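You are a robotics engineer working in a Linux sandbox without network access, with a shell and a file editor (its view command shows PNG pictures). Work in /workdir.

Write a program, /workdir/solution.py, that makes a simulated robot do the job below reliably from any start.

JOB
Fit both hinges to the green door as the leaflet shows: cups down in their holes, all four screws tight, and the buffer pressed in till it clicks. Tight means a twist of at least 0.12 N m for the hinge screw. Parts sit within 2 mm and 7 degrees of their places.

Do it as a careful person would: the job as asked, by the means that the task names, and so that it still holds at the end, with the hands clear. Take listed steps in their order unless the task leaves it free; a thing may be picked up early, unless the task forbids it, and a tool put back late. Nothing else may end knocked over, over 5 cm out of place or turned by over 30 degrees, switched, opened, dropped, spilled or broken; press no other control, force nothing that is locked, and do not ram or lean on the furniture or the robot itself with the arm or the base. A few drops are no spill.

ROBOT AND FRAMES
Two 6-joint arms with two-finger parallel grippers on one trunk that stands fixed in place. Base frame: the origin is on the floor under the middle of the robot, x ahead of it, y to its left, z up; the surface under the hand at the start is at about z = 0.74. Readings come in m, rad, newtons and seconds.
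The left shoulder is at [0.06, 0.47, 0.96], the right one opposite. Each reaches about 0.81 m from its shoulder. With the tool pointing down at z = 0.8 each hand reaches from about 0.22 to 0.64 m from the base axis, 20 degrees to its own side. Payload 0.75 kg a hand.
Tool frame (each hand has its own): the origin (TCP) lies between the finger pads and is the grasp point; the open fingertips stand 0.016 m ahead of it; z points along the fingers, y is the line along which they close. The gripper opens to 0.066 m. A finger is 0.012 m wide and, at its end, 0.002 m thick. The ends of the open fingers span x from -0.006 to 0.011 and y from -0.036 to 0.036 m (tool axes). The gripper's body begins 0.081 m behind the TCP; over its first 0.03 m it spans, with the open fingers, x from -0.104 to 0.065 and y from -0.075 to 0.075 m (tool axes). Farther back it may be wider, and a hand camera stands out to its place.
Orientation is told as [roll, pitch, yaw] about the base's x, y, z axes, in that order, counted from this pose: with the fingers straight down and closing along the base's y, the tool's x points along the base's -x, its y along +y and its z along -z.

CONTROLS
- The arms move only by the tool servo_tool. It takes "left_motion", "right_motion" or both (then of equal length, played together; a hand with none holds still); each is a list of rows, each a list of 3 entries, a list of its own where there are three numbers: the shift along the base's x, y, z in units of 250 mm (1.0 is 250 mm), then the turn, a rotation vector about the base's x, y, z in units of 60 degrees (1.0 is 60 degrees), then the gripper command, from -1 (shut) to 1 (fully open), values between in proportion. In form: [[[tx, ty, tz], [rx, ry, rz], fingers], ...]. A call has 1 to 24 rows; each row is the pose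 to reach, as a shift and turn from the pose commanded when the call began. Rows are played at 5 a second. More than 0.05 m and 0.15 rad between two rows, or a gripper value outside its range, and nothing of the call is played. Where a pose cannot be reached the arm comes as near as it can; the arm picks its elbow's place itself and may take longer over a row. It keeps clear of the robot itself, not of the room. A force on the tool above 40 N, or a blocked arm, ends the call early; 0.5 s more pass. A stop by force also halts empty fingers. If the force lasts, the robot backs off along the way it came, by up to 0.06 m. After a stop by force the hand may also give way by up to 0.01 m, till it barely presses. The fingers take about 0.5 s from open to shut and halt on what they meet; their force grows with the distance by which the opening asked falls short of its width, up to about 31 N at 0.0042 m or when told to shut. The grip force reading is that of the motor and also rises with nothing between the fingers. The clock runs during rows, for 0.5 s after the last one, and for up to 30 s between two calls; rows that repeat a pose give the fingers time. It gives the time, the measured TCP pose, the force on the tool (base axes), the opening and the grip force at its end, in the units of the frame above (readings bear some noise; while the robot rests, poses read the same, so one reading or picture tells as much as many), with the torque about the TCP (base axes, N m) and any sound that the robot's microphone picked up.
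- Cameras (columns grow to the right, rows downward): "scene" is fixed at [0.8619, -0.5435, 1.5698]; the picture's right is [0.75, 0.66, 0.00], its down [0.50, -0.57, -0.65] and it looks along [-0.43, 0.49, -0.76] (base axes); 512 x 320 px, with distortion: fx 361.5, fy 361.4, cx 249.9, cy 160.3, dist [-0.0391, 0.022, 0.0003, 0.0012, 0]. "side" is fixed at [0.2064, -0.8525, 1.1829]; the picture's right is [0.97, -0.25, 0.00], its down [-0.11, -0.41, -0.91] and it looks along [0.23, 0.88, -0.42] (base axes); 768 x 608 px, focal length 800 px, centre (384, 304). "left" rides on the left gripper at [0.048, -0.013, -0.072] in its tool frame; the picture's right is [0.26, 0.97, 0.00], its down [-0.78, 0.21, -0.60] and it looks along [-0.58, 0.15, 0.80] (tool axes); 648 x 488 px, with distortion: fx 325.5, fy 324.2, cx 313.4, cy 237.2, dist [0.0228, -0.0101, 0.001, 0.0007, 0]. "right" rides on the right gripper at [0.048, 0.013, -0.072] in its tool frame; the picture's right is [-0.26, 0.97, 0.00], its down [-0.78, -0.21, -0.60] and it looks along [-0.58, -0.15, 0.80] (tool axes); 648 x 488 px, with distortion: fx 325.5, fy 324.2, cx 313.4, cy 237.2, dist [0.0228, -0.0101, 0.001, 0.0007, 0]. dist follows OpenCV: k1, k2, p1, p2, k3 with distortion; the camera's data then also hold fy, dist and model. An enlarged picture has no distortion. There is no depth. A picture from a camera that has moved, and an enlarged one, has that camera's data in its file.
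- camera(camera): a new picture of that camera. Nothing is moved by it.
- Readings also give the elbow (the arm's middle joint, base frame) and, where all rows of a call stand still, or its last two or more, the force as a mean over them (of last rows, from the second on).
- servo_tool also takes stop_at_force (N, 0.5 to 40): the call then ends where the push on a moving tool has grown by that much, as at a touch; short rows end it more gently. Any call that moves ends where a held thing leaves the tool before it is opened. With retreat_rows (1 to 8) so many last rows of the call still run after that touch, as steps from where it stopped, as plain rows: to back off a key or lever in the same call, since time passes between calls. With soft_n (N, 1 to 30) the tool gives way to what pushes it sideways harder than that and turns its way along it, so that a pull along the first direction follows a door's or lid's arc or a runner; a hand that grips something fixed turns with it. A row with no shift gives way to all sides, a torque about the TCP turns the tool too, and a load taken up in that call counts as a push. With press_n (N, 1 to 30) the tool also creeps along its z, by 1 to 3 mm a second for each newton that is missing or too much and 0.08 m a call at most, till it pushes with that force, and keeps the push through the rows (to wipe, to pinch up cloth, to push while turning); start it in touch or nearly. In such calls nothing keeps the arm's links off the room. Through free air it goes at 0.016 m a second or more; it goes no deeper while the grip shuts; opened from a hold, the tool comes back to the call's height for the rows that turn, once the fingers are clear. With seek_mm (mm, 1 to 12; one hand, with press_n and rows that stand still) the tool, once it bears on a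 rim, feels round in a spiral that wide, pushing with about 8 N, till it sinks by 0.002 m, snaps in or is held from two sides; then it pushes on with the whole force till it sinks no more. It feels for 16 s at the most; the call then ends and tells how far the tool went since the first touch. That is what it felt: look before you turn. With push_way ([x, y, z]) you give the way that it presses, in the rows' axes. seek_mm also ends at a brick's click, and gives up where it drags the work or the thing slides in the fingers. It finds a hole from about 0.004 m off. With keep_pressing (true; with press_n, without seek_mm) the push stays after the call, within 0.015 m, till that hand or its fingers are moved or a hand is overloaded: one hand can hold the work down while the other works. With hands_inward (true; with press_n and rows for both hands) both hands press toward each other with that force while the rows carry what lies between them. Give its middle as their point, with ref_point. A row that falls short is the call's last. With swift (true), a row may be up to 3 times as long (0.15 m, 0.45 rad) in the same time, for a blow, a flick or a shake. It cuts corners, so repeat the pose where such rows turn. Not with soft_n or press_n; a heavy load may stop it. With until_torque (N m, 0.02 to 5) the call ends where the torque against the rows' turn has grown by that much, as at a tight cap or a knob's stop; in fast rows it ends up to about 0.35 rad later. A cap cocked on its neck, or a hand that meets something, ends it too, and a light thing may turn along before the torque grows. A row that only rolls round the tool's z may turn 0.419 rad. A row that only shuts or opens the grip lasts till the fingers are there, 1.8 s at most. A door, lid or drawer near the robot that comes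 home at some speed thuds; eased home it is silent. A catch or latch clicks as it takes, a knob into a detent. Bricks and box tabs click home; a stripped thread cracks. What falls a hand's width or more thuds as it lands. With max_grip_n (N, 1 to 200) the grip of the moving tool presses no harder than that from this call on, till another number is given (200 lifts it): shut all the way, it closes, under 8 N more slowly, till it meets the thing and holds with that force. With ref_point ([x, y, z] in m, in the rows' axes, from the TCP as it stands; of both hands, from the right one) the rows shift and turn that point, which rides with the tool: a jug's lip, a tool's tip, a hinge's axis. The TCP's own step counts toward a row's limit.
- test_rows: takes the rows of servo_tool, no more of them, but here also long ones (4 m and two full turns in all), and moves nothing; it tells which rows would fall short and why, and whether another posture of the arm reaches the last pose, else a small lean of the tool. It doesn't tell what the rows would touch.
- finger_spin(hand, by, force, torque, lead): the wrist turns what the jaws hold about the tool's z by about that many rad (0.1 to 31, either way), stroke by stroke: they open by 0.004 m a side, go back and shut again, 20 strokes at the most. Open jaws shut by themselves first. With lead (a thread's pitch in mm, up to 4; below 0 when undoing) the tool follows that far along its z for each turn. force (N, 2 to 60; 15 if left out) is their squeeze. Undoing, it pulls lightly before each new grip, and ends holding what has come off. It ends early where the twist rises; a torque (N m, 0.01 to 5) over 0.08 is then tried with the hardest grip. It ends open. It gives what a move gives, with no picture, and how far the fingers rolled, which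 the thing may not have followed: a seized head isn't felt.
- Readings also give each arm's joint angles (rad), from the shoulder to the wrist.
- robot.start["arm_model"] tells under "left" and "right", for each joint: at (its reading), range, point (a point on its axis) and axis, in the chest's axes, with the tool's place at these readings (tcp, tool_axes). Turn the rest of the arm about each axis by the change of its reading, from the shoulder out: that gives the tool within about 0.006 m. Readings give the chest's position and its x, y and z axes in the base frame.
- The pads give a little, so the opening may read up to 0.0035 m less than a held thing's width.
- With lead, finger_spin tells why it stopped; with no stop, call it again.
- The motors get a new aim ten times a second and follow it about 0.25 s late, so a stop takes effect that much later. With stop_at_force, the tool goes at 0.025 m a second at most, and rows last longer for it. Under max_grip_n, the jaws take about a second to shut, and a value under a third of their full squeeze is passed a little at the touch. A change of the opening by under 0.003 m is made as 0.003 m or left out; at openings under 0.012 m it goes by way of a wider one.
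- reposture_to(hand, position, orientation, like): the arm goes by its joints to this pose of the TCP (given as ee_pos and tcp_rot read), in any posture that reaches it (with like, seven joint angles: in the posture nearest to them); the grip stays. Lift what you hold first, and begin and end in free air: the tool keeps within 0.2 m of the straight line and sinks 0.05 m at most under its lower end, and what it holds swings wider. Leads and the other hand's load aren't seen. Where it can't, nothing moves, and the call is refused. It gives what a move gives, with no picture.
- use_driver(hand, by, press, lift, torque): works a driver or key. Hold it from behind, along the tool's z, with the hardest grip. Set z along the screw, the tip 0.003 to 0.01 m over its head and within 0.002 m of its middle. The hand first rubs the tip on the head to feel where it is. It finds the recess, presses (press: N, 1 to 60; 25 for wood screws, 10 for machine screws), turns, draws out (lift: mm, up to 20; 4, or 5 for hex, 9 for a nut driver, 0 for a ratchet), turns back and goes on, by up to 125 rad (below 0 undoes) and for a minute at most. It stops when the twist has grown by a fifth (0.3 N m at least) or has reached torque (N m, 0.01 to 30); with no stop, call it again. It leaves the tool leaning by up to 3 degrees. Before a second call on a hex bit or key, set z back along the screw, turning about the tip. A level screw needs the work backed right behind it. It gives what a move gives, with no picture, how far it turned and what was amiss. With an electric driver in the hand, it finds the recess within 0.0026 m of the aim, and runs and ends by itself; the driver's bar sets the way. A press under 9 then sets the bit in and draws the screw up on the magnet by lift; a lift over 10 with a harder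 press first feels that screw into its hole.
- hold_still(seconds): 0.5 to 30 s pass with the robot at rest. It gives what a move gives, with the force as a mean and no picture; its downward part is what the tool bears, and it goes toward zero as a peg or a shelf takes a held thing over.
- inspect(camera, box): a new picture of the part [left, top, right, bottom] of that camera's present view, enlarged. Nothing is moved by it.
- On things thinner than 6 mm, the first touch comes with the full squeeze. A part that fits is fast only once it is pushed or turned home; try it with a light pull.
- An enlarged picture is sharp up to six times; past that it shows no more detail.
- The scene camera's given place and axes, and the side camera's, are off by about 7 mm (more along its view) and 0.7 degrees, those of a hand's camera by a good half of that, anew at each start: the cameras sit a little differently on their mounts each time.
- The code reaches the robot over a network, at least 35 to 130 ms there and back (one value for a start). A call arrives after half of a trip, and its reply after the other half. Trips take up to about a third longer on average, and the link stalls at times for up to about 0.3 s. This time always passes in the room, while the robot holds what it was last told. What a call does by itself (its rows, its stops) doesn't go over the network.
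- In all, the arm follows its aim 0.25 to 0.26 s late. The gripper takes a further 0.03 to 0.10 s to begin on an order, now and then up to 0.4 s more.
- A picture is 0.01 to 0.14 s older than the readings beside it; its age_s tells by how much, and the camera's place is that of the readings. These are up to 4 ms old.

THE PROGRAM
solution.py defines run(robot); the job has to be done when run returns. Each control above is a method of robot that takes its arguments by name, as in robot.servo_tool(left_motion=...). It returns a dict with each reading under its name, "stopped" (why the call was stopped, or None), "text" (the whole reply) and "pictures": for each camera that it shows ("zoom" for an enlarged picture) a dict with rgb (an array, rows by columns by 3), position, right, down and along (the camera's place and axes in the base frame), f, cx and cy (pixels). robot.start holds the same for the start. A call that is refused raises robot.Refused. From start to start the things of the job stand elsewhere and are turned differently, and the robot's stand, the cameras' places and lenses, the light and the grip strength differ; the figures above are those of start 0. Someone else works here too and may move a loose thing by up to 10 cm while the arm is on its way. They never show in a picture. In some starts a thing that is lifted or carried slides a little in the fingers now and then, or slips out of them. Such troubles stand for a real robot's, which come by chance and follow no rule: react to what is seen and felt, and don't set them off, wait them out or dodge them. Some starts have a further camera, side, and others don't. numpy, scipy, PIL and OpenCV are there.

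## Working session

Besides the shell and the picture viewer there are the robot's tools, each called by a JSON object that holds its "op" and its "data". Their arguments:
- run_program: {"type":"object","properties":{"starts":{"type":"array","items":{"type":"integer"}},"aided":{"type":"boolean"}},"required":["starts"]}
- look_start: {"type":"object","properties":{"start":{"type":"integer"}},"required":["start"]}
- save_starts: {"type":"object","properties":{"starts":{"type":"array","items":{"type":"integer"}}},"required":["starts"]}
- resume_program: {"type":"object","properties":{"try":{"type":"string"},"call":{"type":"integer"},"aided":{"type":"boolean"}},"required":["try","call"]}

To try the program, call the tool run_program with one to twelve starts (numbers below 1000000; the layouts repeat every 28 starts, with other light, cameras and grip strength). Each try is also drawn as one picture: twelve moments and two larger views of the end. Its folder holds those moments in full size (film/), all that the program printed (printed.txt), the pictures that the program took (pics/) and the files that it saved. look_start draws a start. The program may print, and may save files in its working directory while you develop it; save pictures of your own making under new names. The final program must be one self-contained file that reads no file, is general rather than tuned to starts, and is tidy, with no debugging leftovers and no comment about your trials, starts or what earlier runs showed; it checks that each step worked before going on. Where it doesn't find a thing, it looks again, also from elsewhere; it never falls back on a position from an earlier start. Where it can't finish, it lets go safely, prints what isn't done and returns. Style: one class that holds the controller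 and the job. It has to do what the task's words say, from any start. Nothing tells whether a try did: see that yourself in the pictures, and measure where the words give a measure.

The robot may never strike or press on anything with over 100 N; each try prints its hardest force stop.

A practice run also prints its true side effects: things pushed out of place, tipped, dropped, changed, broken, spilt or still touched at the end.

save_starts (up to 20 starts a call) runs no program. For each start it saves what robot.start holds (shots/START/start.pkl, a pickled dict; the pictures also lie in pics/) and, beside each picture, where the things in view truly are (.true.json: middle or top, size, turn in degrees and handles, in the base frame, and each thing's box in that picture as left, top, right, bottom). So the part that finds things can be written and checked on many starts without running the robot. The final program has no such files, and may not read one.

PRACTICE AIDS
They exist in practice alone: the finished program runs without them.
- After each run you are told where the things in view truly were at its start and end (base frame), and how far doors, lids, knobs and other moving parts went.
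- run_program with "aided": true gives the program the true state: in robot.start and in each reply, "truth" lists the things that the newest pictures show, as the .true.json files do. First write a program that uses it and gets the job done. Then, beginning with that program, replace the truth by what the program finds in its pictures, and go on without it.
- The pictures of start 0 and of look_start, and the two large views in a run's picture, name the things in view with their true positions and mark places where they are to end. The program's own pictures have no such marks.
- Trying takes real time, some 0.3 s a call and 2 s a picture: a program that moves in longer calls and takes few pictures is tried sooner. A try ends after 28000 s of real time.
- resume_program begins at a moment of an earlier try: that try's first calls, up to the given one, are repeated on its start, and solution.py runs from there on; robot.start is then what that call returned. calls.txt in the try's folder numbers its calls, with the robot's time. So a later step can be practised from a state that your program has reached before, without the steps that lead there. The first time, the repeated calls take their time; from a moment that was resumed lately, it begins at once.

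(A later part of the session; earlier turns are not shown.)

View /workdir/tmp/a.png

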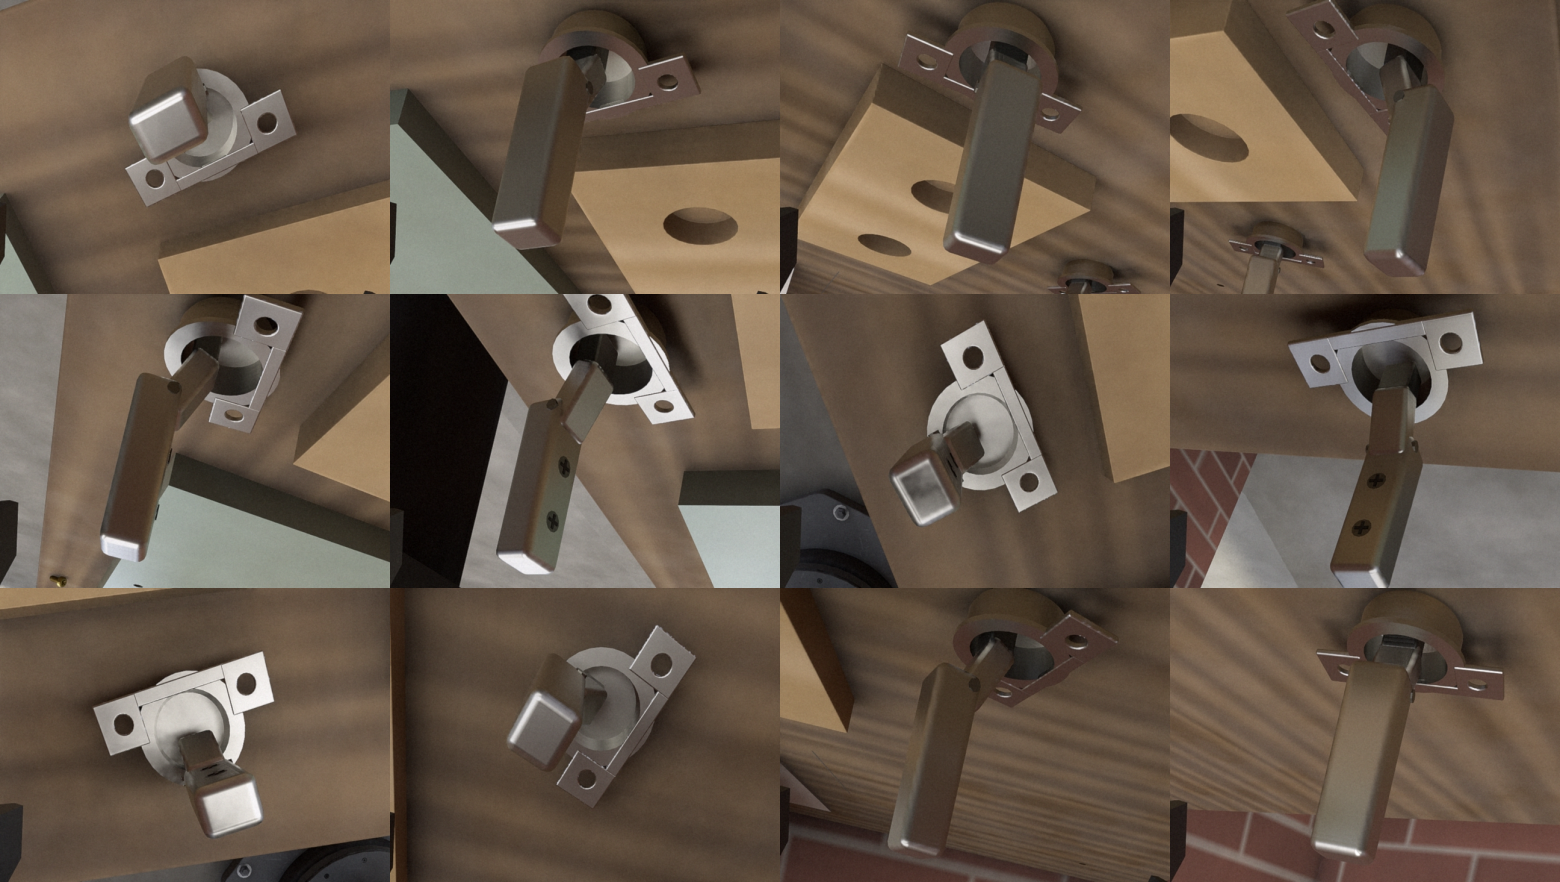

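```bash
cd /workdir; ls; wc -l dev/*.py
```

```text
dev
pics
runs
shots
solution.py
start0
tmp
tools_list.py
   35 dev/arm.py
   97 dev/base.py
   77 dev/calib.py
   53 dev/door1.py
   14 dev/exp.py
   11 dev/fk.py
   17 dev/fr1.py
   14 dev/kin1.py
   34 dev/kin2.py
   20 dev/meas.py
   86 dev/plan.py
    7 dev/plot.py
   62 dev/rig.py
   74 dev/see.py
    6 dev/t1.py
  607 total
```

```bash
cd /workdir; cat dev/base.py dev/arm.py dev/calib.py
```

```text
import numpy as np, cv2, pickle, time, json, os
from scipy.spatial.transform import Rotation as Rot
R0=np.diag([-1.,1,-1])
def rv(v): return Rot.from_rotvec(np.asarray(v,float)).as_matrix()
def lg(R): return Rot.from_matrix(R).as_rotvec()
def unit(v): v=np.asarray(v,float); return v/np.linalg.norm(v)
def T_(R,p):
    T=np.eye(4); T[:3,:3]=R; T[:3,3]=p; return T
def inv(T): return T_(T[:3,:3].T,-T[:3,:3].T@T[:3,3])
def ap(T,P): return np.asarray(P,float)@T[:3,:3].T+T[:3,3]
def Rx(a): return rv([a,0,0])
def Ry(a): return rv([0,a,0])
def Rz(a): return rv([0,0,a])
def rpy2R(r): return Rot.from_euler('xyz',r).as_matrix()@R0
def R2rpy(R): return Rot.from_matrix(R@R0).as_euler('xyz')
D=np.pi/180
SH={'left':np.array([.06,.47,.96]),'right':np.array([.06,-.47,.96])}
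SG={'left':-1,'right':1}
LO=np.array([-3.054,-1.815,.035,-3.054,-1.8326,-3.054]); HI=np.array([3.054,1.2217,3.1067,3.054,2.199,3.054])
def q6(q): return np.array([q[0],q[1],q[3],q[4],q[5],q[6]])
def q7(q): return [float(v) for v in (q[0],q[1],0,q[2],q[3],q[4],q[5])]
def camT(p):
    R=np.array([p['right'],p['down'],p['along']]).T
    U,_,V=np.linalg.svd(R); return T_(U@V,p['position'])
def proj(p,P,T=None):
    T=camT(p) if T is None else T
    Q=ap(inv(T),np.atleast_2d(P)); x=Q[:,0]/Q[:,2]; y=Q[:,1]/Q[:,2]
    if p.get('dist') is not None:
        k1,k2,p1,p2,k3=p['dist']; r=x*x+y*y; s=1+k1*r+k2*r*r+k3*r**3
        x,y=x*s+2*p1*x*y+p2*(r+2*x*x),y*s+p1*(r+2*y*y)+2*p2*x*y
    return np.c_[x*p['f']+p['cx'],y*p.get('fy',p['f'])+p['cy']]
def rays(p,uv,T=None):
    T=camT(p) if T is None else T
    uv=np.atleast_2d(np.asarray(uv,float))
    K=np.array([[p['f'],0,p['cx']],[0,p.get('fy',p['f']),p['cy']],[0,0,1]])
    d=p.get('dist'); n=cv2.undistortPoints(uv[:,None],K,np.asarray(d,float) if d is not None else None)[:,0]
    return np.c_[n,np.ones(len(n))]@T[:3,:3].T
def onz(p,uv,z,T=None):
    T=camT(p) if T is None else T
    r=rays(p,uv,T); return T[:3,3]+r*((z-T[2,3])/r[:,2])[:,None]
def loadpic(f):
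    p=json.load(open(f.replace('.png','.json'))); p['rgb']=cv2.imread(f)[...,::-1].copy(); return p
class Bot:
    def __init__(s,robot):
        s.r=robot; s.last=dict(robot.start); s.grip={h:(1. if s.last[h+'_width']>.06 else -1.) for h in SH}; s.log=open('log.txt','a'); s.rec=[]
    def p(s,*a):
        print(*a,file=s.log,flush=True)
    def call(s,name,**k):
        r=getattr(s.r,name)(**k)
        s.last.update({a:b for a,b in r.items() if a not in('pictures',)})
        return r
    def pose(s,h): return T_(rpy2R(s.last[h+'_tcp_rot']),s.last[h+'_ee_pos'])
    def q(s,h): return q6(s.last[h+'_joint angles'])
    def shift(s,h,dp=(0,0,0),dr=(0,0,0),grip=None,step=.03,astep=.12,hold=0,**k):
        dp=np.asarray(dp,float); dr=np.asarray(dr,float)
        if grip is not None: s.grip[h]=grip
        n=int(max(1,np.ceil(np.linalg.norm(dp)/step),np.ceil(np.linalg.norm(dr)/astep)))
        m=int(np.ceil(n/(24-hold))); n=int(np.ceil(n/m))
        for j in range(m):
            rows=[[(dp/m*f/.25).tolist(),(dr/m*f/(60*D)).tolist(),float(s.grip[h])] for f in list(np.arange(1,n+1)/n)+[1]*(hold if j==m-1 else 0)]
            r=s.call('servo_tool',**{h+'_motion':rows},**k)
            if r['stopped']: s.p('STOP',r['stopped']); break
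        return r
    def goto(s,h,T,n=1,**k):
        for i in range(n):
            C=s.pose(h); r=s.shift(h,T[:3,3]-C[:3,3],lg(T[:3,:3]@C[:3,:3].T),**k)
        return r
    def save(s,name,obj): pickle.dump(obj,open(name+'.pkl','wb'))
def sgn(h): return np.array([SG[h],1,1,SG[h],1,SG[h]])
def frames(h,q):
    a=np.asarray(q)*sgn(h); F=[]; T=T_(Rz(a[0]),SH[h]); F.append(T)
    for R,p in((Ry(a[1]),[0,0,0]),(Ry(a[2]),[.05955,0,.3]),(Rz(a[3]),[0,0,.2]),(Ry(a[4]),[0,0,.1]),(Rz(a[5]),[0,0,.1047]),(np.eye(3),[0,0,.095])):
        T=T@T_(R,p); F.append(T)
    return F
def fk(h,q): return frames(h,q)[-1]
def ik(h,T,margin=0.):
    w=T[:3,3]-.1997*T[:3,2]-SH[h]; a0=np.arctan2(w[1],w[0]); r=np.hypot(w[0],w[1]); d=np.linalg.norm(w)
    L1=np.hypot(.3,.05955); L2=.3; off=np.arctan2(.05955,.3)
    c=(d*d-L1*L1-L2*L2)/(2*L1*L2)
    if abs(c)>1: return []
    e=np.arccos(c); a2=e+off; a1=np.arctan2(r,w[2])-np.arctan2(L2*np.sin(e),L1+L2*np.cos(e))-off
    M=(Rz(a0)@Ry(a1+a2)).T@T[:3,:3]; out=[]
    b=np.arccos(np.clip(M[2,2],-1,1))
    for s in(1,-1):
        if b<1e-4: a3=0; a5=np.arctan2(M[1,0],M[0,0])
        else: a3=np.arctan2(s*M[1,2],s*M[0,2]); a5=np.arctan2(s*M[2,1],-s*M[2,0])
        q=np.array([a0,a1,a2,a3,s*b,a5])*sgn(h)
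        if (q>LO+margin).all() and (q<HI-margin).all(): out.append(q)
    return out
def toolR(az,tilt,roll):
    "lean: fingers point towards azimuth az, tilt from straight down; roll 0 = camera underneath"
    return Rz(az)@Ry(-tilt)@R0@Rz(roll)
CAMT={'left':(np.array([.048,-.013,-.072]),[.26,.97,0],[-.78,.21,-.6],[-.58,.15,.8]),'right':(np.array([.048,.013,-.072]),[-.26,.97,0],[-.78,-.21,-.6],[-.58,-.15,.8])}
def sheet(ims,name,cols=4,w=384):
    ims=[cv2.resize(np.ascontiguousarray(i if i.ndim==3 else np.dstack([i]*3)),(w,int(round(w*ims[0].shape[0]/ims[0].shape[1]))),interpolation=cv2.INTER_AREA) for i in ims]
    while len(ims)%cols: ims.append(ims[0]*0)
    cv2.imwrite('/workdir/tmp/'+name+'.png',np.vstack([np.hstack(ims[i:i+cols]) for i in range(0,len(ims),cols)])[...,::-1])
from base import *
TC={'left':T_(rv([-0.5439,-0.4187,1.2643]),[.04828,-.01277,-.07266]),'right':T_(rv([-0.4485,-0.5827,1.7593]),[.04824,.01277,-.07203])}
def axes(h,F): return np.array([F[0][:3,2],F[1][:3,1],F[2][:3,1],F[3][:3,2],F[4][:3,1],F[5][:3,2]])*sgn(h)[:,None]
def jac(h,q,pt=(0,0,0)):
    F=frames(h,q); a=axes(h,F); p=ap(F[-1],pt); return np.vstack([np.cross(a,p-np.array([f[:3,3] for f in F[:6]])).T,a.T])
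def grav(h,q,load=0):
    F=frames(h,q); a=axes(h,F); com=[ap(F[1],[.02,0,.2]),ap(F[2],[0,0,.1]),ap(F[3],[0,0,.05]),ap(F[4],[0,0,.05]),ap(F[5],[-.015,0,0.0]),F[6][:3,3]]; m=[.8,.32,.41,.12,.6,load]
    return np.array([sum(np.cross(c-F[j][:3,3],[0,0,-9.81*mm])@a[j] for k,(c,mm) in enumerate(zip(com,m)) if k+1>=j) for j in range(6)])
def near(h,T,q,it=6):
    q=np.array(q,float)
    for _ in range(it):
        C=fk(h,q); e=np.r_[T[:3,3]-C[:3,3],lg(T[:3,:3]@C[:3,:3].T)]; J=jac(h,q); q+=np.linalg.solve(J.T@J+1e-6*np.eye(6),J.T@e)
    return q
COMP=np.array([0,3.05,2.8,5,5,0])*1e-3
class Arm:
    def __init__(s,bot,h):
        s.b=bot; s.h=h; s.dq=np.zeros(6); s.mount=np.eye(4); s.load=0.; s.grip=1.; s.cmd=fk(h,s.q()-s.sag(s.q()))
    def q(s):
        q=s.b.q(s.h); T=s.b.pose(s.h); C=fk(s.h,q); J=jac(s.h,q); W=np.array([1e4]*3+[2e3]*3)
        e=np.r_[T[:3,3]-C[:3,3],lg(T[:3,:3]@C[:3,:3].T)]*W; J=J*W[:,None]
        return q+np.linalg.solve(J.T@J+np.eye(6)/.002**2,J.T@e)
    def sag(s,q): return grav(s.h,q,s.load)*COMP
    def band(s,q):
        g=abs(grav(s.h,q,s.load)); return np.array([5,2+1.6*g[1],2.5+1.6*g[2],3,3,4])*1e-3
    def play(s,cs,**k):
        "cs: commanded joint vectors, one a row"
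        r=None
        for i in range(0,len(cs),24):
            X=[fk(s.h,c) for c in cs[i:i+24]]
            rows=[[((x[:3,3]-s.cmd[:3,3])/.25).tolist(),(lg(x[:3,:3]@s.cmd[:3,:3].T)/(60*D)).tolist(),float(s.grip)] for x in X]
            r=s.b.call('servo_tool',**{s.h+'_motion':rows},**k); s.cmd=X[-1]
            if r['stopped']: s.b.p('STOP',r['stopped']); s.cmd=s.b.pose(s.h); break
        return r
    def repost(s,q):
        T=fk(s.h,q-s.sag(q)); r=s.b.call('reposture_to',hand=s.h,position=T[:3,3].tolist(),orientation=R2rpy(T[:3,:3]).tolist(),like=q7(q)); s.cmd=T; return r
from arm import *
from scipy.ndimage import map_coordinates
from scipy.optimize import least_squares
np.set_printoptions(linewidth=200,suppress=True,precision=2)
DOOR=(.13,.1985,.018)
CUPS=np.array([[.107,.1148,0],[.107,-.1148,0]]); PILOTS=np.array([[.0976,s*.1148+k*.024,0] for s in(1,-1) for k in(1,-1)]); BUF=np.array([-.105,0,0])
def ex(x): return T_(rv(x[:3]),x[3:6])
def lo(T): return np.r_[lg(T[:3,:3]),T[:3,3]]
def door_model(eye,holes):
    P=[];N=[];K=[]
    for a in(0,1):
        for s in(1,-1):
            t=np.linspace(-1,1,int(DOOR[1-a]*700))*(DOOR[1-a]-.004); p=np.zeros((len(t),3)); p[:,a]=s*DOOR[a]; p[:,1-a]=t; p[:,2]=-DOOR[2]*(s*eye[a]>DOOR[a])
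            n=np.zeros_like(p); n[:,a]=s; P.append(p);N.append(n);K.append(np.zeros(len(t)))
    if holes:
        for c,r in [(c,.0177) for c in CUPS]+[(BUF,.004)]:
            a=np.linspace(0,2*np.pi,60 if r>.01 else 20,endpoint=False); u=np.c_[np.cos(a),np.sin(a),0*a]
            P.append(u*r+c);N.append(-u);K.append(np.full(len(a),r<.01))
    return np.vstack(P),np.vstack(N),np.concatenate(K)>0
def samp(im,S): return map_coordinates(im,[S[...,1],S[...,0]],order=1,cval=np.nan)
def inview(p,T,P):
    Q=ap(inv(T),P); H,W=p['rgb'].shape[:2]; z=np.maximum(Q[:,2],1e-6); u=Q[:,0]/z*p['f']+p['cx']; v=Q[:,1]/z*p['f']+p['cy']
    return (Q[:,2]>.02)&(u>0)&(u<W)&(v>0)&(v<H)
def door_fit(p,T,ws,prior=(.04,.012)):
    "camera pose in door frame -> pose, information"
    f=cv2.GaussianBlur(p['rgb'].astype('f4'),(0,0),.9); g=f[...,1]-f[...,0]; v=f.mean(2); T0=T.copy()
    G=np.stack(np.meshgrid(np.linspace(-.12,.12,40),np.linspace(-.19,.19,60),[0]),-1).reshape(-1,3); G=G[inview(p,T,G)]
    if len(G)<50: return None
    u=proj(p,G,T); gv,vv=samp(g,u),samp(v,u); top=vv>.6*np.nanpercentile(vv,80); g0,v0=np.median(gv[top]),np.median(vv[top])
    dark=cv2.dilate(cv2.morphologyEx((v<.3*v0).astype('u1'),cv2.MORPH_OPEN,np.ones((13,13))),np.ones((9,9))).astype('f4')
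    W=1/np.repeat(prior,3)
    for w in ws:
        P,N,small=door_model(T[:3,3],w<8); ok=inview(p,T,P); P,N,small=P[ok],N[ok],small[ok]
        if len(P)<30: return None
        u=proj(p,P,T); d=proj(p,P+np.cross([0,0,1],N)*1e-4,T)-u; n=np.c_[d[:,1],-d[:,0]]/np.linalg.norm(d,axis=1)[:,None]
        n*=-np.sign(((proj(p,P*[1,1,0]-N*1e-3,T)-u)*n).sum(1))[:,None]
        s=np.arange(-w-2,w+2.01,.5); S=u[:,None]+s[None,:,None]*n[:,None]
        Gs=np.where(small[:,None],samp(v,S)*.25,samp(g,S)); Gs[samp(dark,S)>0]=np.nan
        dG=np.nan_to_num(Gs[:,:-4]-Gs[:,4:],nan=-99); k=dG[:,1:-1].argmax(1)+1; i=np.arange(len(k)); a,b,c=dG[i,k-1],dG[i,k],dG[i,k+1]
        off=s[k+2]+.25*(a-c)/np.minimum(a-2*b+c,-1e-6); ok=(b>.04*v0)&(np.minimum(a,c)>0)&(abs(off)<w)&(Gs[i,np.maximum(k-2,0)]>.15*g0)
        if ok.sum()<30: return None
        P,n,e=P[ok],n[ok],(u+n*off[:,None])[ok]
        x=lo(inv(T0)@T); sc=max(w/6,.35)
        for it in range(6):
            f0=lambda x:((proj(p,P,T0@ex(x))-e)*n).sum(1)
            r=f0(x); J=np.array([(f0(x+1e-5*d)-r)/1e-5 for d in np.eye(6)]).T; wt=1/(1+(r/(sc*max(1,4-it)))**2)**2/(4*sc)**2
            H=J.T@(J*wt[:,None]); x=x-np.linalg.solve(H+np.diag(W**2),J.T@(wt*r)+W**2*x)
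        T=T0@ex(x)
    return T,H,np.median(abs(r)),len(r)
SLOP=np.diag(np.r_[[.002]*3,[.0005]*3]**2)
def readq(h,p,q): return near(h,camT(p)@inv(TC[h]),q)
def cam_of(h,q,th): return fk(h,q+th[:6])@ex(th[6:12])@TC[h]
def doorT(d): return T_(Rz(d[2]),[d[0],d[1],.758])
def calibrate(views,door,th=None,door_sd=.01,verbose=False):
    th={h:np.zeros(12) for h in SH} if th is None else th; door0=np.array(door,float); door=door0.copy()
    PR=np.r_[.02,.008,.012,.05,.03,.04,[.005]*3,[.004]*3]
    for ws in((45,30,18,10,5,3),(14,7,3,2),(5,3,2)):
        M=[]
        for h,q,p in views:
            r=door_fit(p,inv(doorT(door))@cam_of(h,q,th[h]),ws)
            if r is None or r[2]>.6: continue
            e,V=np.linalg.eigh(r[1]@np.linalg.inv(np.eye(6)+SLOP@r[1])); M.append((h,q,r[0],(V*np.sqrt(np.maximum(e,0))).T))
        def res(x):
            t={'left':x[:12],'right':x[12:24]}; Dn=inv(doorT(x[24:]))
            r=np.array([L@lo(inv(T)@Dn@cam_of(h,q,t[h])) for h,q,T,L in M]); n=(r**2).sum(1)/9+1e-9
            return np.r_[(r*np.sqrt(np.log1p(n)/n)[:,None]).ravel(),x[:12]/PR,x[12:24]/PR,(x[24:]-door0)/door_sd/[1,1,3]]
        r=least_squares(res,np.r_[th['left'],th['right'],door],x_scale=.01); th={'left':r.x[:12],'right':r.x[12:24]}; door=r.x[24:]
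        if verbose: print(len(M),np.round(np.linalg.norm(r.fun[:-27].reshape(-1,6),axis=1),1))
    return th,door
if __name__=='__main__':
    for st in(0,9):
        c,R=pickle.load(open(f'../runs/006_start{st}/recs.pkl','rb'))
        views=[(r['h'],readq(r['h'],r['pic'],q6(r['last'][r['h']+'_joint angles'])),r['pic']) for r in R]
        t=time.time(); th,door=calibrate(views,[c[0]+.008,c[1]-.008,.02],verbose=True); print(time.time()-t,(door-[c[0],c[1],0])*1e3)
        th,door=calibrate(views,[c[0],c[1],0],th,door_sd=1e-5)
        for h in SH: print(th[h][:9]/D,th[h][9:]*1e3)
        pickle.dump(th,open(f'../tmp/th{st}.pkl','wb'))
```

```bash
cd /workdir; cat dev/rig.py dev/plan.py
```

```text
from calib import *
class TArm(Arm):
    def __init__(s,bot,h,th):
        super().__init__(bot,h); s.th=th; s.corr=np.zeros(6); s.grip=bot.grip[h]
    def qt(s): return s.q()+s.th[:6]
    def T(s): return fk(s.h,s.qt())
    def follow(s,qs,hold=1,**k):
        "true joint vectors"
        cs=[q-s.th[:6]-s.sag(q) for q in qs]; out=[]; prev=s.cmd; pc=near(s.h,s.cmd,s.q())
        for c in cs:
            X=fk(s.h,c); n=int(max(1,np.ceil(np.linalg.norm((X-prev)[:3,3])/.045),np.ceil(np.linalg.norm(lg(X[:3,:3]@prev[:3,:3].T))/.135)))
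            out+=[pc+(c-pc)*f for f in np.arange(1,n+1)/n]; prev=X; pc=c
        return s.play(out+[out[-1]]*hold,**k)
    def jmove(s,q,step=.07,**k):
        q0=s.qt(); n=int(np.ceil(abs(q-q0).max()/step)); return s.follow([q0+(q-q0)*f for f in np.arange(1,n+1)/n],**k)
    def line(s,T,step=.02,astep=.08,**k):
        q=s.qt(); C=fk(s.h,q); d=(T-C)[:3,3]; r=lg(T[:3,:3]@C[:3,:3].T); n=int(max(1,np.ceil(np.linalg.norm(d)/step),np.ceil(np.linalg.norm(r)/astep))); qs=[]
        for f in np.arange(1,n+1)/n:
            q=near(s.h,T_(rv(r*f)@C[:3,:3],C[:3,3]+d*f),q); qs.append(q)
        return s.follow(qs,**k)
    def up(s,dz,**k): T=s.T(); T[2,3]+=dz; return s.line(T,**k)
    def sol(s,T,margin=.05):
        S=ik(s.h,T,margin); q=s.qt(); return min(S,key=lambda x:abs(x-q).sum()) if S else None
    def go(s,T,**k): return s.jmove(s.sol(T),**k)
    def pinv(s,q,pt):
        W=np.array([1,1,1,.05,.05,.05]); J=jac(s.h,q,pt)*W[:,None]; return np.linalg.solve(J.T@J+np.eye(6)*.012**2,J.T)*W
    def dab(s,T,pt=(0,0,0),way=(0,0,-1),lift=.004,gain=.6,deep=0.,**k):
        way=np.asarray(way,float); q=near(s.h,T,s.qt()); K=s.pinv(q,pt); v=K[:,:3]@way; sg=np.where(v>-.15,1,-1); B=s.band(q)
        c=q-s.th[:6]-s.sag(q)+sg*B+s.corr; back=c-v*lift-sg*(2*B+.003)
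        s.play([back,back,c-v*lift,c-v*lift/2]+[c+v*deep*f for f in np.linspace(0,1,1+int(np.ceil(deep/.003)))],**k)
        C=s.T(); e=np.r_[ap(T,pt)-ap(C,pt),lg(T[:3,:3]@C[:3,:3].T)]; e0=e.copy()
        if deep: e[:3]-=way*(e[:3]@way)
        s.corr+=gain*K@e; return -e0[:3]*1e3
    def fine(s,T,pt=(0,0,0),tol=.7,n=6,log=None,**k):
        for i in range(n):
            e=s.dab(T,pt,gain=(1,.7,.5,.4)[min(i,3)],**k)
            if log is not None: log.append(e)
            if np.linalg.norm(e)<tol: break
        return e
    def hand(s,w,n=4,**k):
        s.grip=float(np.clip(w/.033-1,-1,1)); return s.b.call('servo_tool',**{s.h+'_motion':[[[0,0,0],[0,0,0],s.grip]]*n},**k)
    def fix(s,p):
        p['q']=readq(s.h,p,s.q()); p['T']=cam_of(s.h,p['q'],s.th); p['tool']=fk(s.h,p['q']+s.th[:6]); p['h']=s.h; p['width']=s.b.last[s.h+'_width']; return p
    def pic(s): return s.fix(s.b.call('camera',camera=s.h)['pictures'][s.h])
    def zoom(s,P,size):
        p=dict(s.b.r.start0[s.h]); T=cam_of(s.h,s.q(),s.th); u=proj(p,P,T)[0]; w=np.clip(p['f']*size/np.linalg.norm(P-T[:3,3]),108,600); hh=w*488/648
        x=np.clip(u[0]-w/2,0,648-w); y=np.clip(u[1]-hh/2,0,488-hh)
        return s.fix(s.b.call('inspect',camera=s.h,box=[int(x),int(y),int(x+w),int(y+hh)])['pictures']['zoom'])
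def fixedzoom(b,cam,P,size):
    p=b.r.start0[cam]; T=camT(p); u=proj(p,P,T)[0]; H,W=p['rgb'].shape[:2]; w=np.clip(p['f']*size/np.linalg.norm(P-T[:3,3]),W/6,W); hh=w*H/W
    x=np.clip(u[0]-w/2,0,W-w); y=np.clip(u[1]-hh/2,0,H-hh)
    return b.call('inspect',camera=cam,box=[int(x),int(y),int(x+w),int(y+hh)])['pictures']['zoom']
def setup(robot,st):
    b=Bot(robot); th=pickle.load(open(f'/workdir/tmp/th{st}.pkl','rb')); d=pickle.load(open(f'/workdir/shots/{st}/start.pkl','rb')); robot.start0=d['pictures']
    things={}
    import glob
    for f in glob.glob(f'/workdir/shots/{st}/pics/*.true.json'):
        for t in json.load(open(f))['things']: things[(t['name'],tuple(t['centre']))]=t
    return b,TArm(b,'left',th['left']),TArm(b,'right',th['right']),[things[k] for k in sorted(things)]
def aim(P,d,az,tilt,roll):
    R=toolR(az,tilt,roll); return T_(R,np.asarray(P)-R[:,2]*d)
def truth(b,name): return [t for t in b.last['truth'] if t['name'].startswith(name)]
from rig import *
def chain(h,Q):
    A=np.atleast_2d(Q)*sgn(h); n=len(A); T=np.tile(np.eye(4),(n,1,1)); out=[]
    for j,(ax,p) in enumerate(((2,SH[h]),(1,[0,0,0]),(1,[.05955,0,.3]),(2,[0,0,.2]),(1,[0,0,.1]),(2,[0,0,.1997]))):
        M=np.tile(np.eye(4),(n,1,1)); c,s=np.cos(A[:,j]),np.sin(A[:,j]); a,b=((0,1) if ax==2 else (2,0))
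        M[:,a,a]=c;M[:,b,b]=c;M[:,a,b]=-s;M[:,b,a]=s;M[:,:3,3]=p; T=T@M; out.append(T)
    return out
def hand_balls(w):
    B=[]
    for s in(1,-1):
        for xt,xb in((-.001,-.02),(.008,.021)):
            for f in(0,.07,.15,.25,.38,.52,.68,.85,1): r=.001+.011*f; B.append([xt+(xb-xt)*f,s*(w/2+.001+.016*f),.015-.069*f,r])
        B+=[[x,s*(w/2+.017),-.069,.014] for x in(-.01,.01)]
    B+=[[x,y,-.09,.016] for x in(-.007,.007) for y in np.linspace(-.064,.064,8)]
    B+=[[.052,y,-.086,.014] for y in(-.013,.013)]
    B+=[[x,y,z,.017] for x,z in((-.098,-.117),(-.076,-.128),(-.052,-.128)) for y in(-.01,.01)]
    B+=[[-.008,0,-.118,.032],[0,0,-.155,.034],[0,0,-.195,.036]]
    return np.array(B)
def balls(h,Q,w,held=None):
    F=chain(h,Q); B=hand_balls(w)
    if held is not None: B=np.vstack([B,held])
    fore=np.array([[0,0,z,.033] for z in np.arange(0,.29,.04)])
    P=np.concatenate([np.einsum('nij,mj->nmi',T[:,:3,:3],b[:,:3])+T[:,None,:3,3] for T,b in((F[5],B),(F[2],fore))],1)
    return P,np.r_[B[:,3],fore[:,3]]
def boxdist(P,T,half):
    d=np.abs((P-T[:3,3])@T[:3,:3])-half; return np.linalg.norm(np.maximum(d,0),axis=-1)+np.minimum(d.max(-1),0)
def clear(h,Q,w,boxes,held=None,other=None):
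    P,r=balls(h,Q,w,held); d=P[...,2]-.74
    for T,half in boxes: d=np.minimum(d,boxdist(P,T,half))
    d=(d-r).min(1)
    if other is not None: d=np.minimum(d,(np.linalg.norm(P[:,::3,None]-other[0][::3],axis=-1)-r[::3,None]-other[1][::3]).min((1,2))-.04)
    return d
def seg(a,b,step=.03): return a+(b-a)*np.linspace(0,1,int(np.ceil(abs(b-a).max()/step))+2)[:,None]
def route(h,a,b,cl,margin=.02,rng=np.random.default_rng(0)):
    ca,cb=cl(np.array([a,b]))
    def free(x,y):
        Q=seg(x,y); m=np.minimum(margin,np.minimum(ca-.002+.06*abs(Q-a).max(1),cb-.002+.06*abs(Q-b).max(1))); return (cl(Q)>m).all()
    if free(a,b): return [a,b]
    N=[[a],[b]]; par=[[-1],[-1]]
    def trace(k,i): return [] if i<0 else trace(k,par[k][i])+[N[k][i]]
    for it in range(1500):
        k=it%2; f=rng.random(); x=a+(b-a)*f+rng.normal(0,.2+it/1500,6)*[.5,1,1,1,1,1]+[0,-.2,-.1,0,0,0]; x=np.clip(x,np.maximum(LO+.05,[-9,-9,.4,-9,.25,-9]),HI-.05)
        ids=[]
        for t in(k,1-k):
            i=int(np.argmin(np.linalg.norm(np.array(N[t])-x,axis=1)))
            if t==k and abs(x-N[t][i]).max()>.8: x=N[t][i]+(x-N[t][i])*.8/abs(x-N[t][i]).max()
            if not free(N[t][i],x): break
            N[t].append(x); par[t].append(i); ids.append(1)
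        if len(ids)==2:
            P=trace(0,len(N[0])-1)+trace(1,len(N[1])-1)[::-1][1:]; out=[P[0]]; i=0
            while i<len(P)-1:
                i=next(j for j in range(len(P)-1,i,-1) if j==i+1 or free(P[i],P[j])); out.append(P[i])
            return out
def truth_boxes(things,skip=()):
    out=[]
    for t in things:
        if 'size' not in t or t['name'] in('leaflet',) or any(np.linalg.norm(np.array(t['centre'][:2])-np.array(s)[:2])<.012 for s in skip): continue
        half=np.array(t['size'])/2
        if t['tilt']>20: half=np.array([half.max(),half.max(),(t['foot_top_z'][1]-t['foot_top_z'][0])/2])
        out.append((T_(Rz(t['yaw']*D),t['centre']),half))
        if t['name']=='wall unit door': out.append((T_(Ry(-48*D),np.array(t['centre'])+[.33,.1,.124]),np.array([.17,.26,.01])))
    return out
def sols(h,T,margin=.06): return [q for q in ik(h,T,margin) if q[4]>.2 and q[2]>.3]
def travel(A,T,boxes,held=None,**k):
    q=sols(A.h,T)[0] if np.ndim(T)==2 else T; w=A.b.last[A.h+'_width']
    P=route(A.h,A.qt(),q,lambda Q:clear(A.h,Q,w,boxes,held))
    Q=np.vstack([seg(a,b,.08)[1:] for a,b in zip(P[:-1],P[1:])]); r=A.follow(list(Q),**k)
    if abs(A.qt()-q).max()>.06: A.b.p('OFF',A.qt()-q)
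    return r
def show(b,tag,*names,cam='side'):
    b.call('camera',camera=cam)
    for t in b.last['truth']:
        if any(t['name'].startswith(n) for n in names): b.p(tag,t['name'][:30],t.get('centre'),t.get('yaw'),t.get('tilt'),{k:v for k,v in t.items() if k in('axis','pivot','now','foot_top_z')})
def brief(b,h):
    t=[l for l in b.last['text'].split('\n') if not l.startswith(('left','right','chest','t:'))]
    return ' '.join(str(x) for x in(b.last['t'],'F',b.last[h+'_wrist_force'],'M',b.last[h+'_ft_torque'],'w',b.last[h+'_width'],*t))
def push(A,q,F,pt,hold=3,**k):
    c=q-A.th[:6]-A.sag(q)+np.array([3,3.05,2.8,5,5,5])*1e-3*(jac(A.h,q,pt)[:3].T@np.asarray(F,float)); pc=near(A.h,A.cmd,A.q())
    n=int(np.ceil(np.linalg.norm((fk(A.h,c)-A.cmd)[:3,3])/.01+1e-6)); return A.play([pc+(c-pc)*f for f in np.arange(1,n+1)/n]+[c]*hold,**k)
def ikv(h,T):
    T=np.asarray(T); w=T[:,:3,3]-.1997*T[:,:3,2]-SH[h]; a0=np.arctan2(w[:,1],w[:,0]); r=np.hypot(w[:,0],w[:,1])
    L1=np.hypot(.3,.05955); off=np.arctan2(.05955,.3); c=((w**2).sum(1)-L1*L1-.09)/(.6*L1); e=np.arccos(np.clip(c,-1,1))
    a1=np.arctan2(r,w[:,2])-np.arctan2(.3*np.sin(e),L1+.3*np.cos(e))-off; a2=e+off
    M=Rot.from_euler('ZY',np.c_[a0,a1+a2]).as_matrix().transpose(0,2,1)@T[:,:3,:3]
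    Q=np.c_[a0,a1,a2,np.arctan2(M[:,1,2],M[:,0,2]),np.arccos(np.clip(M[:,2,2],-1,1)),np.arctan2(M[:,2,1],-M[:,2,0])]*sgn(h)
    ease=np.minimum(np.minimum((Q-LO).min(1),(HI-Q).min(1))*2,np.minimum(Q[:,4]-.1,e-.2)); return Q,np.where(abs(c)<1,ease,-1-abs(c))
```

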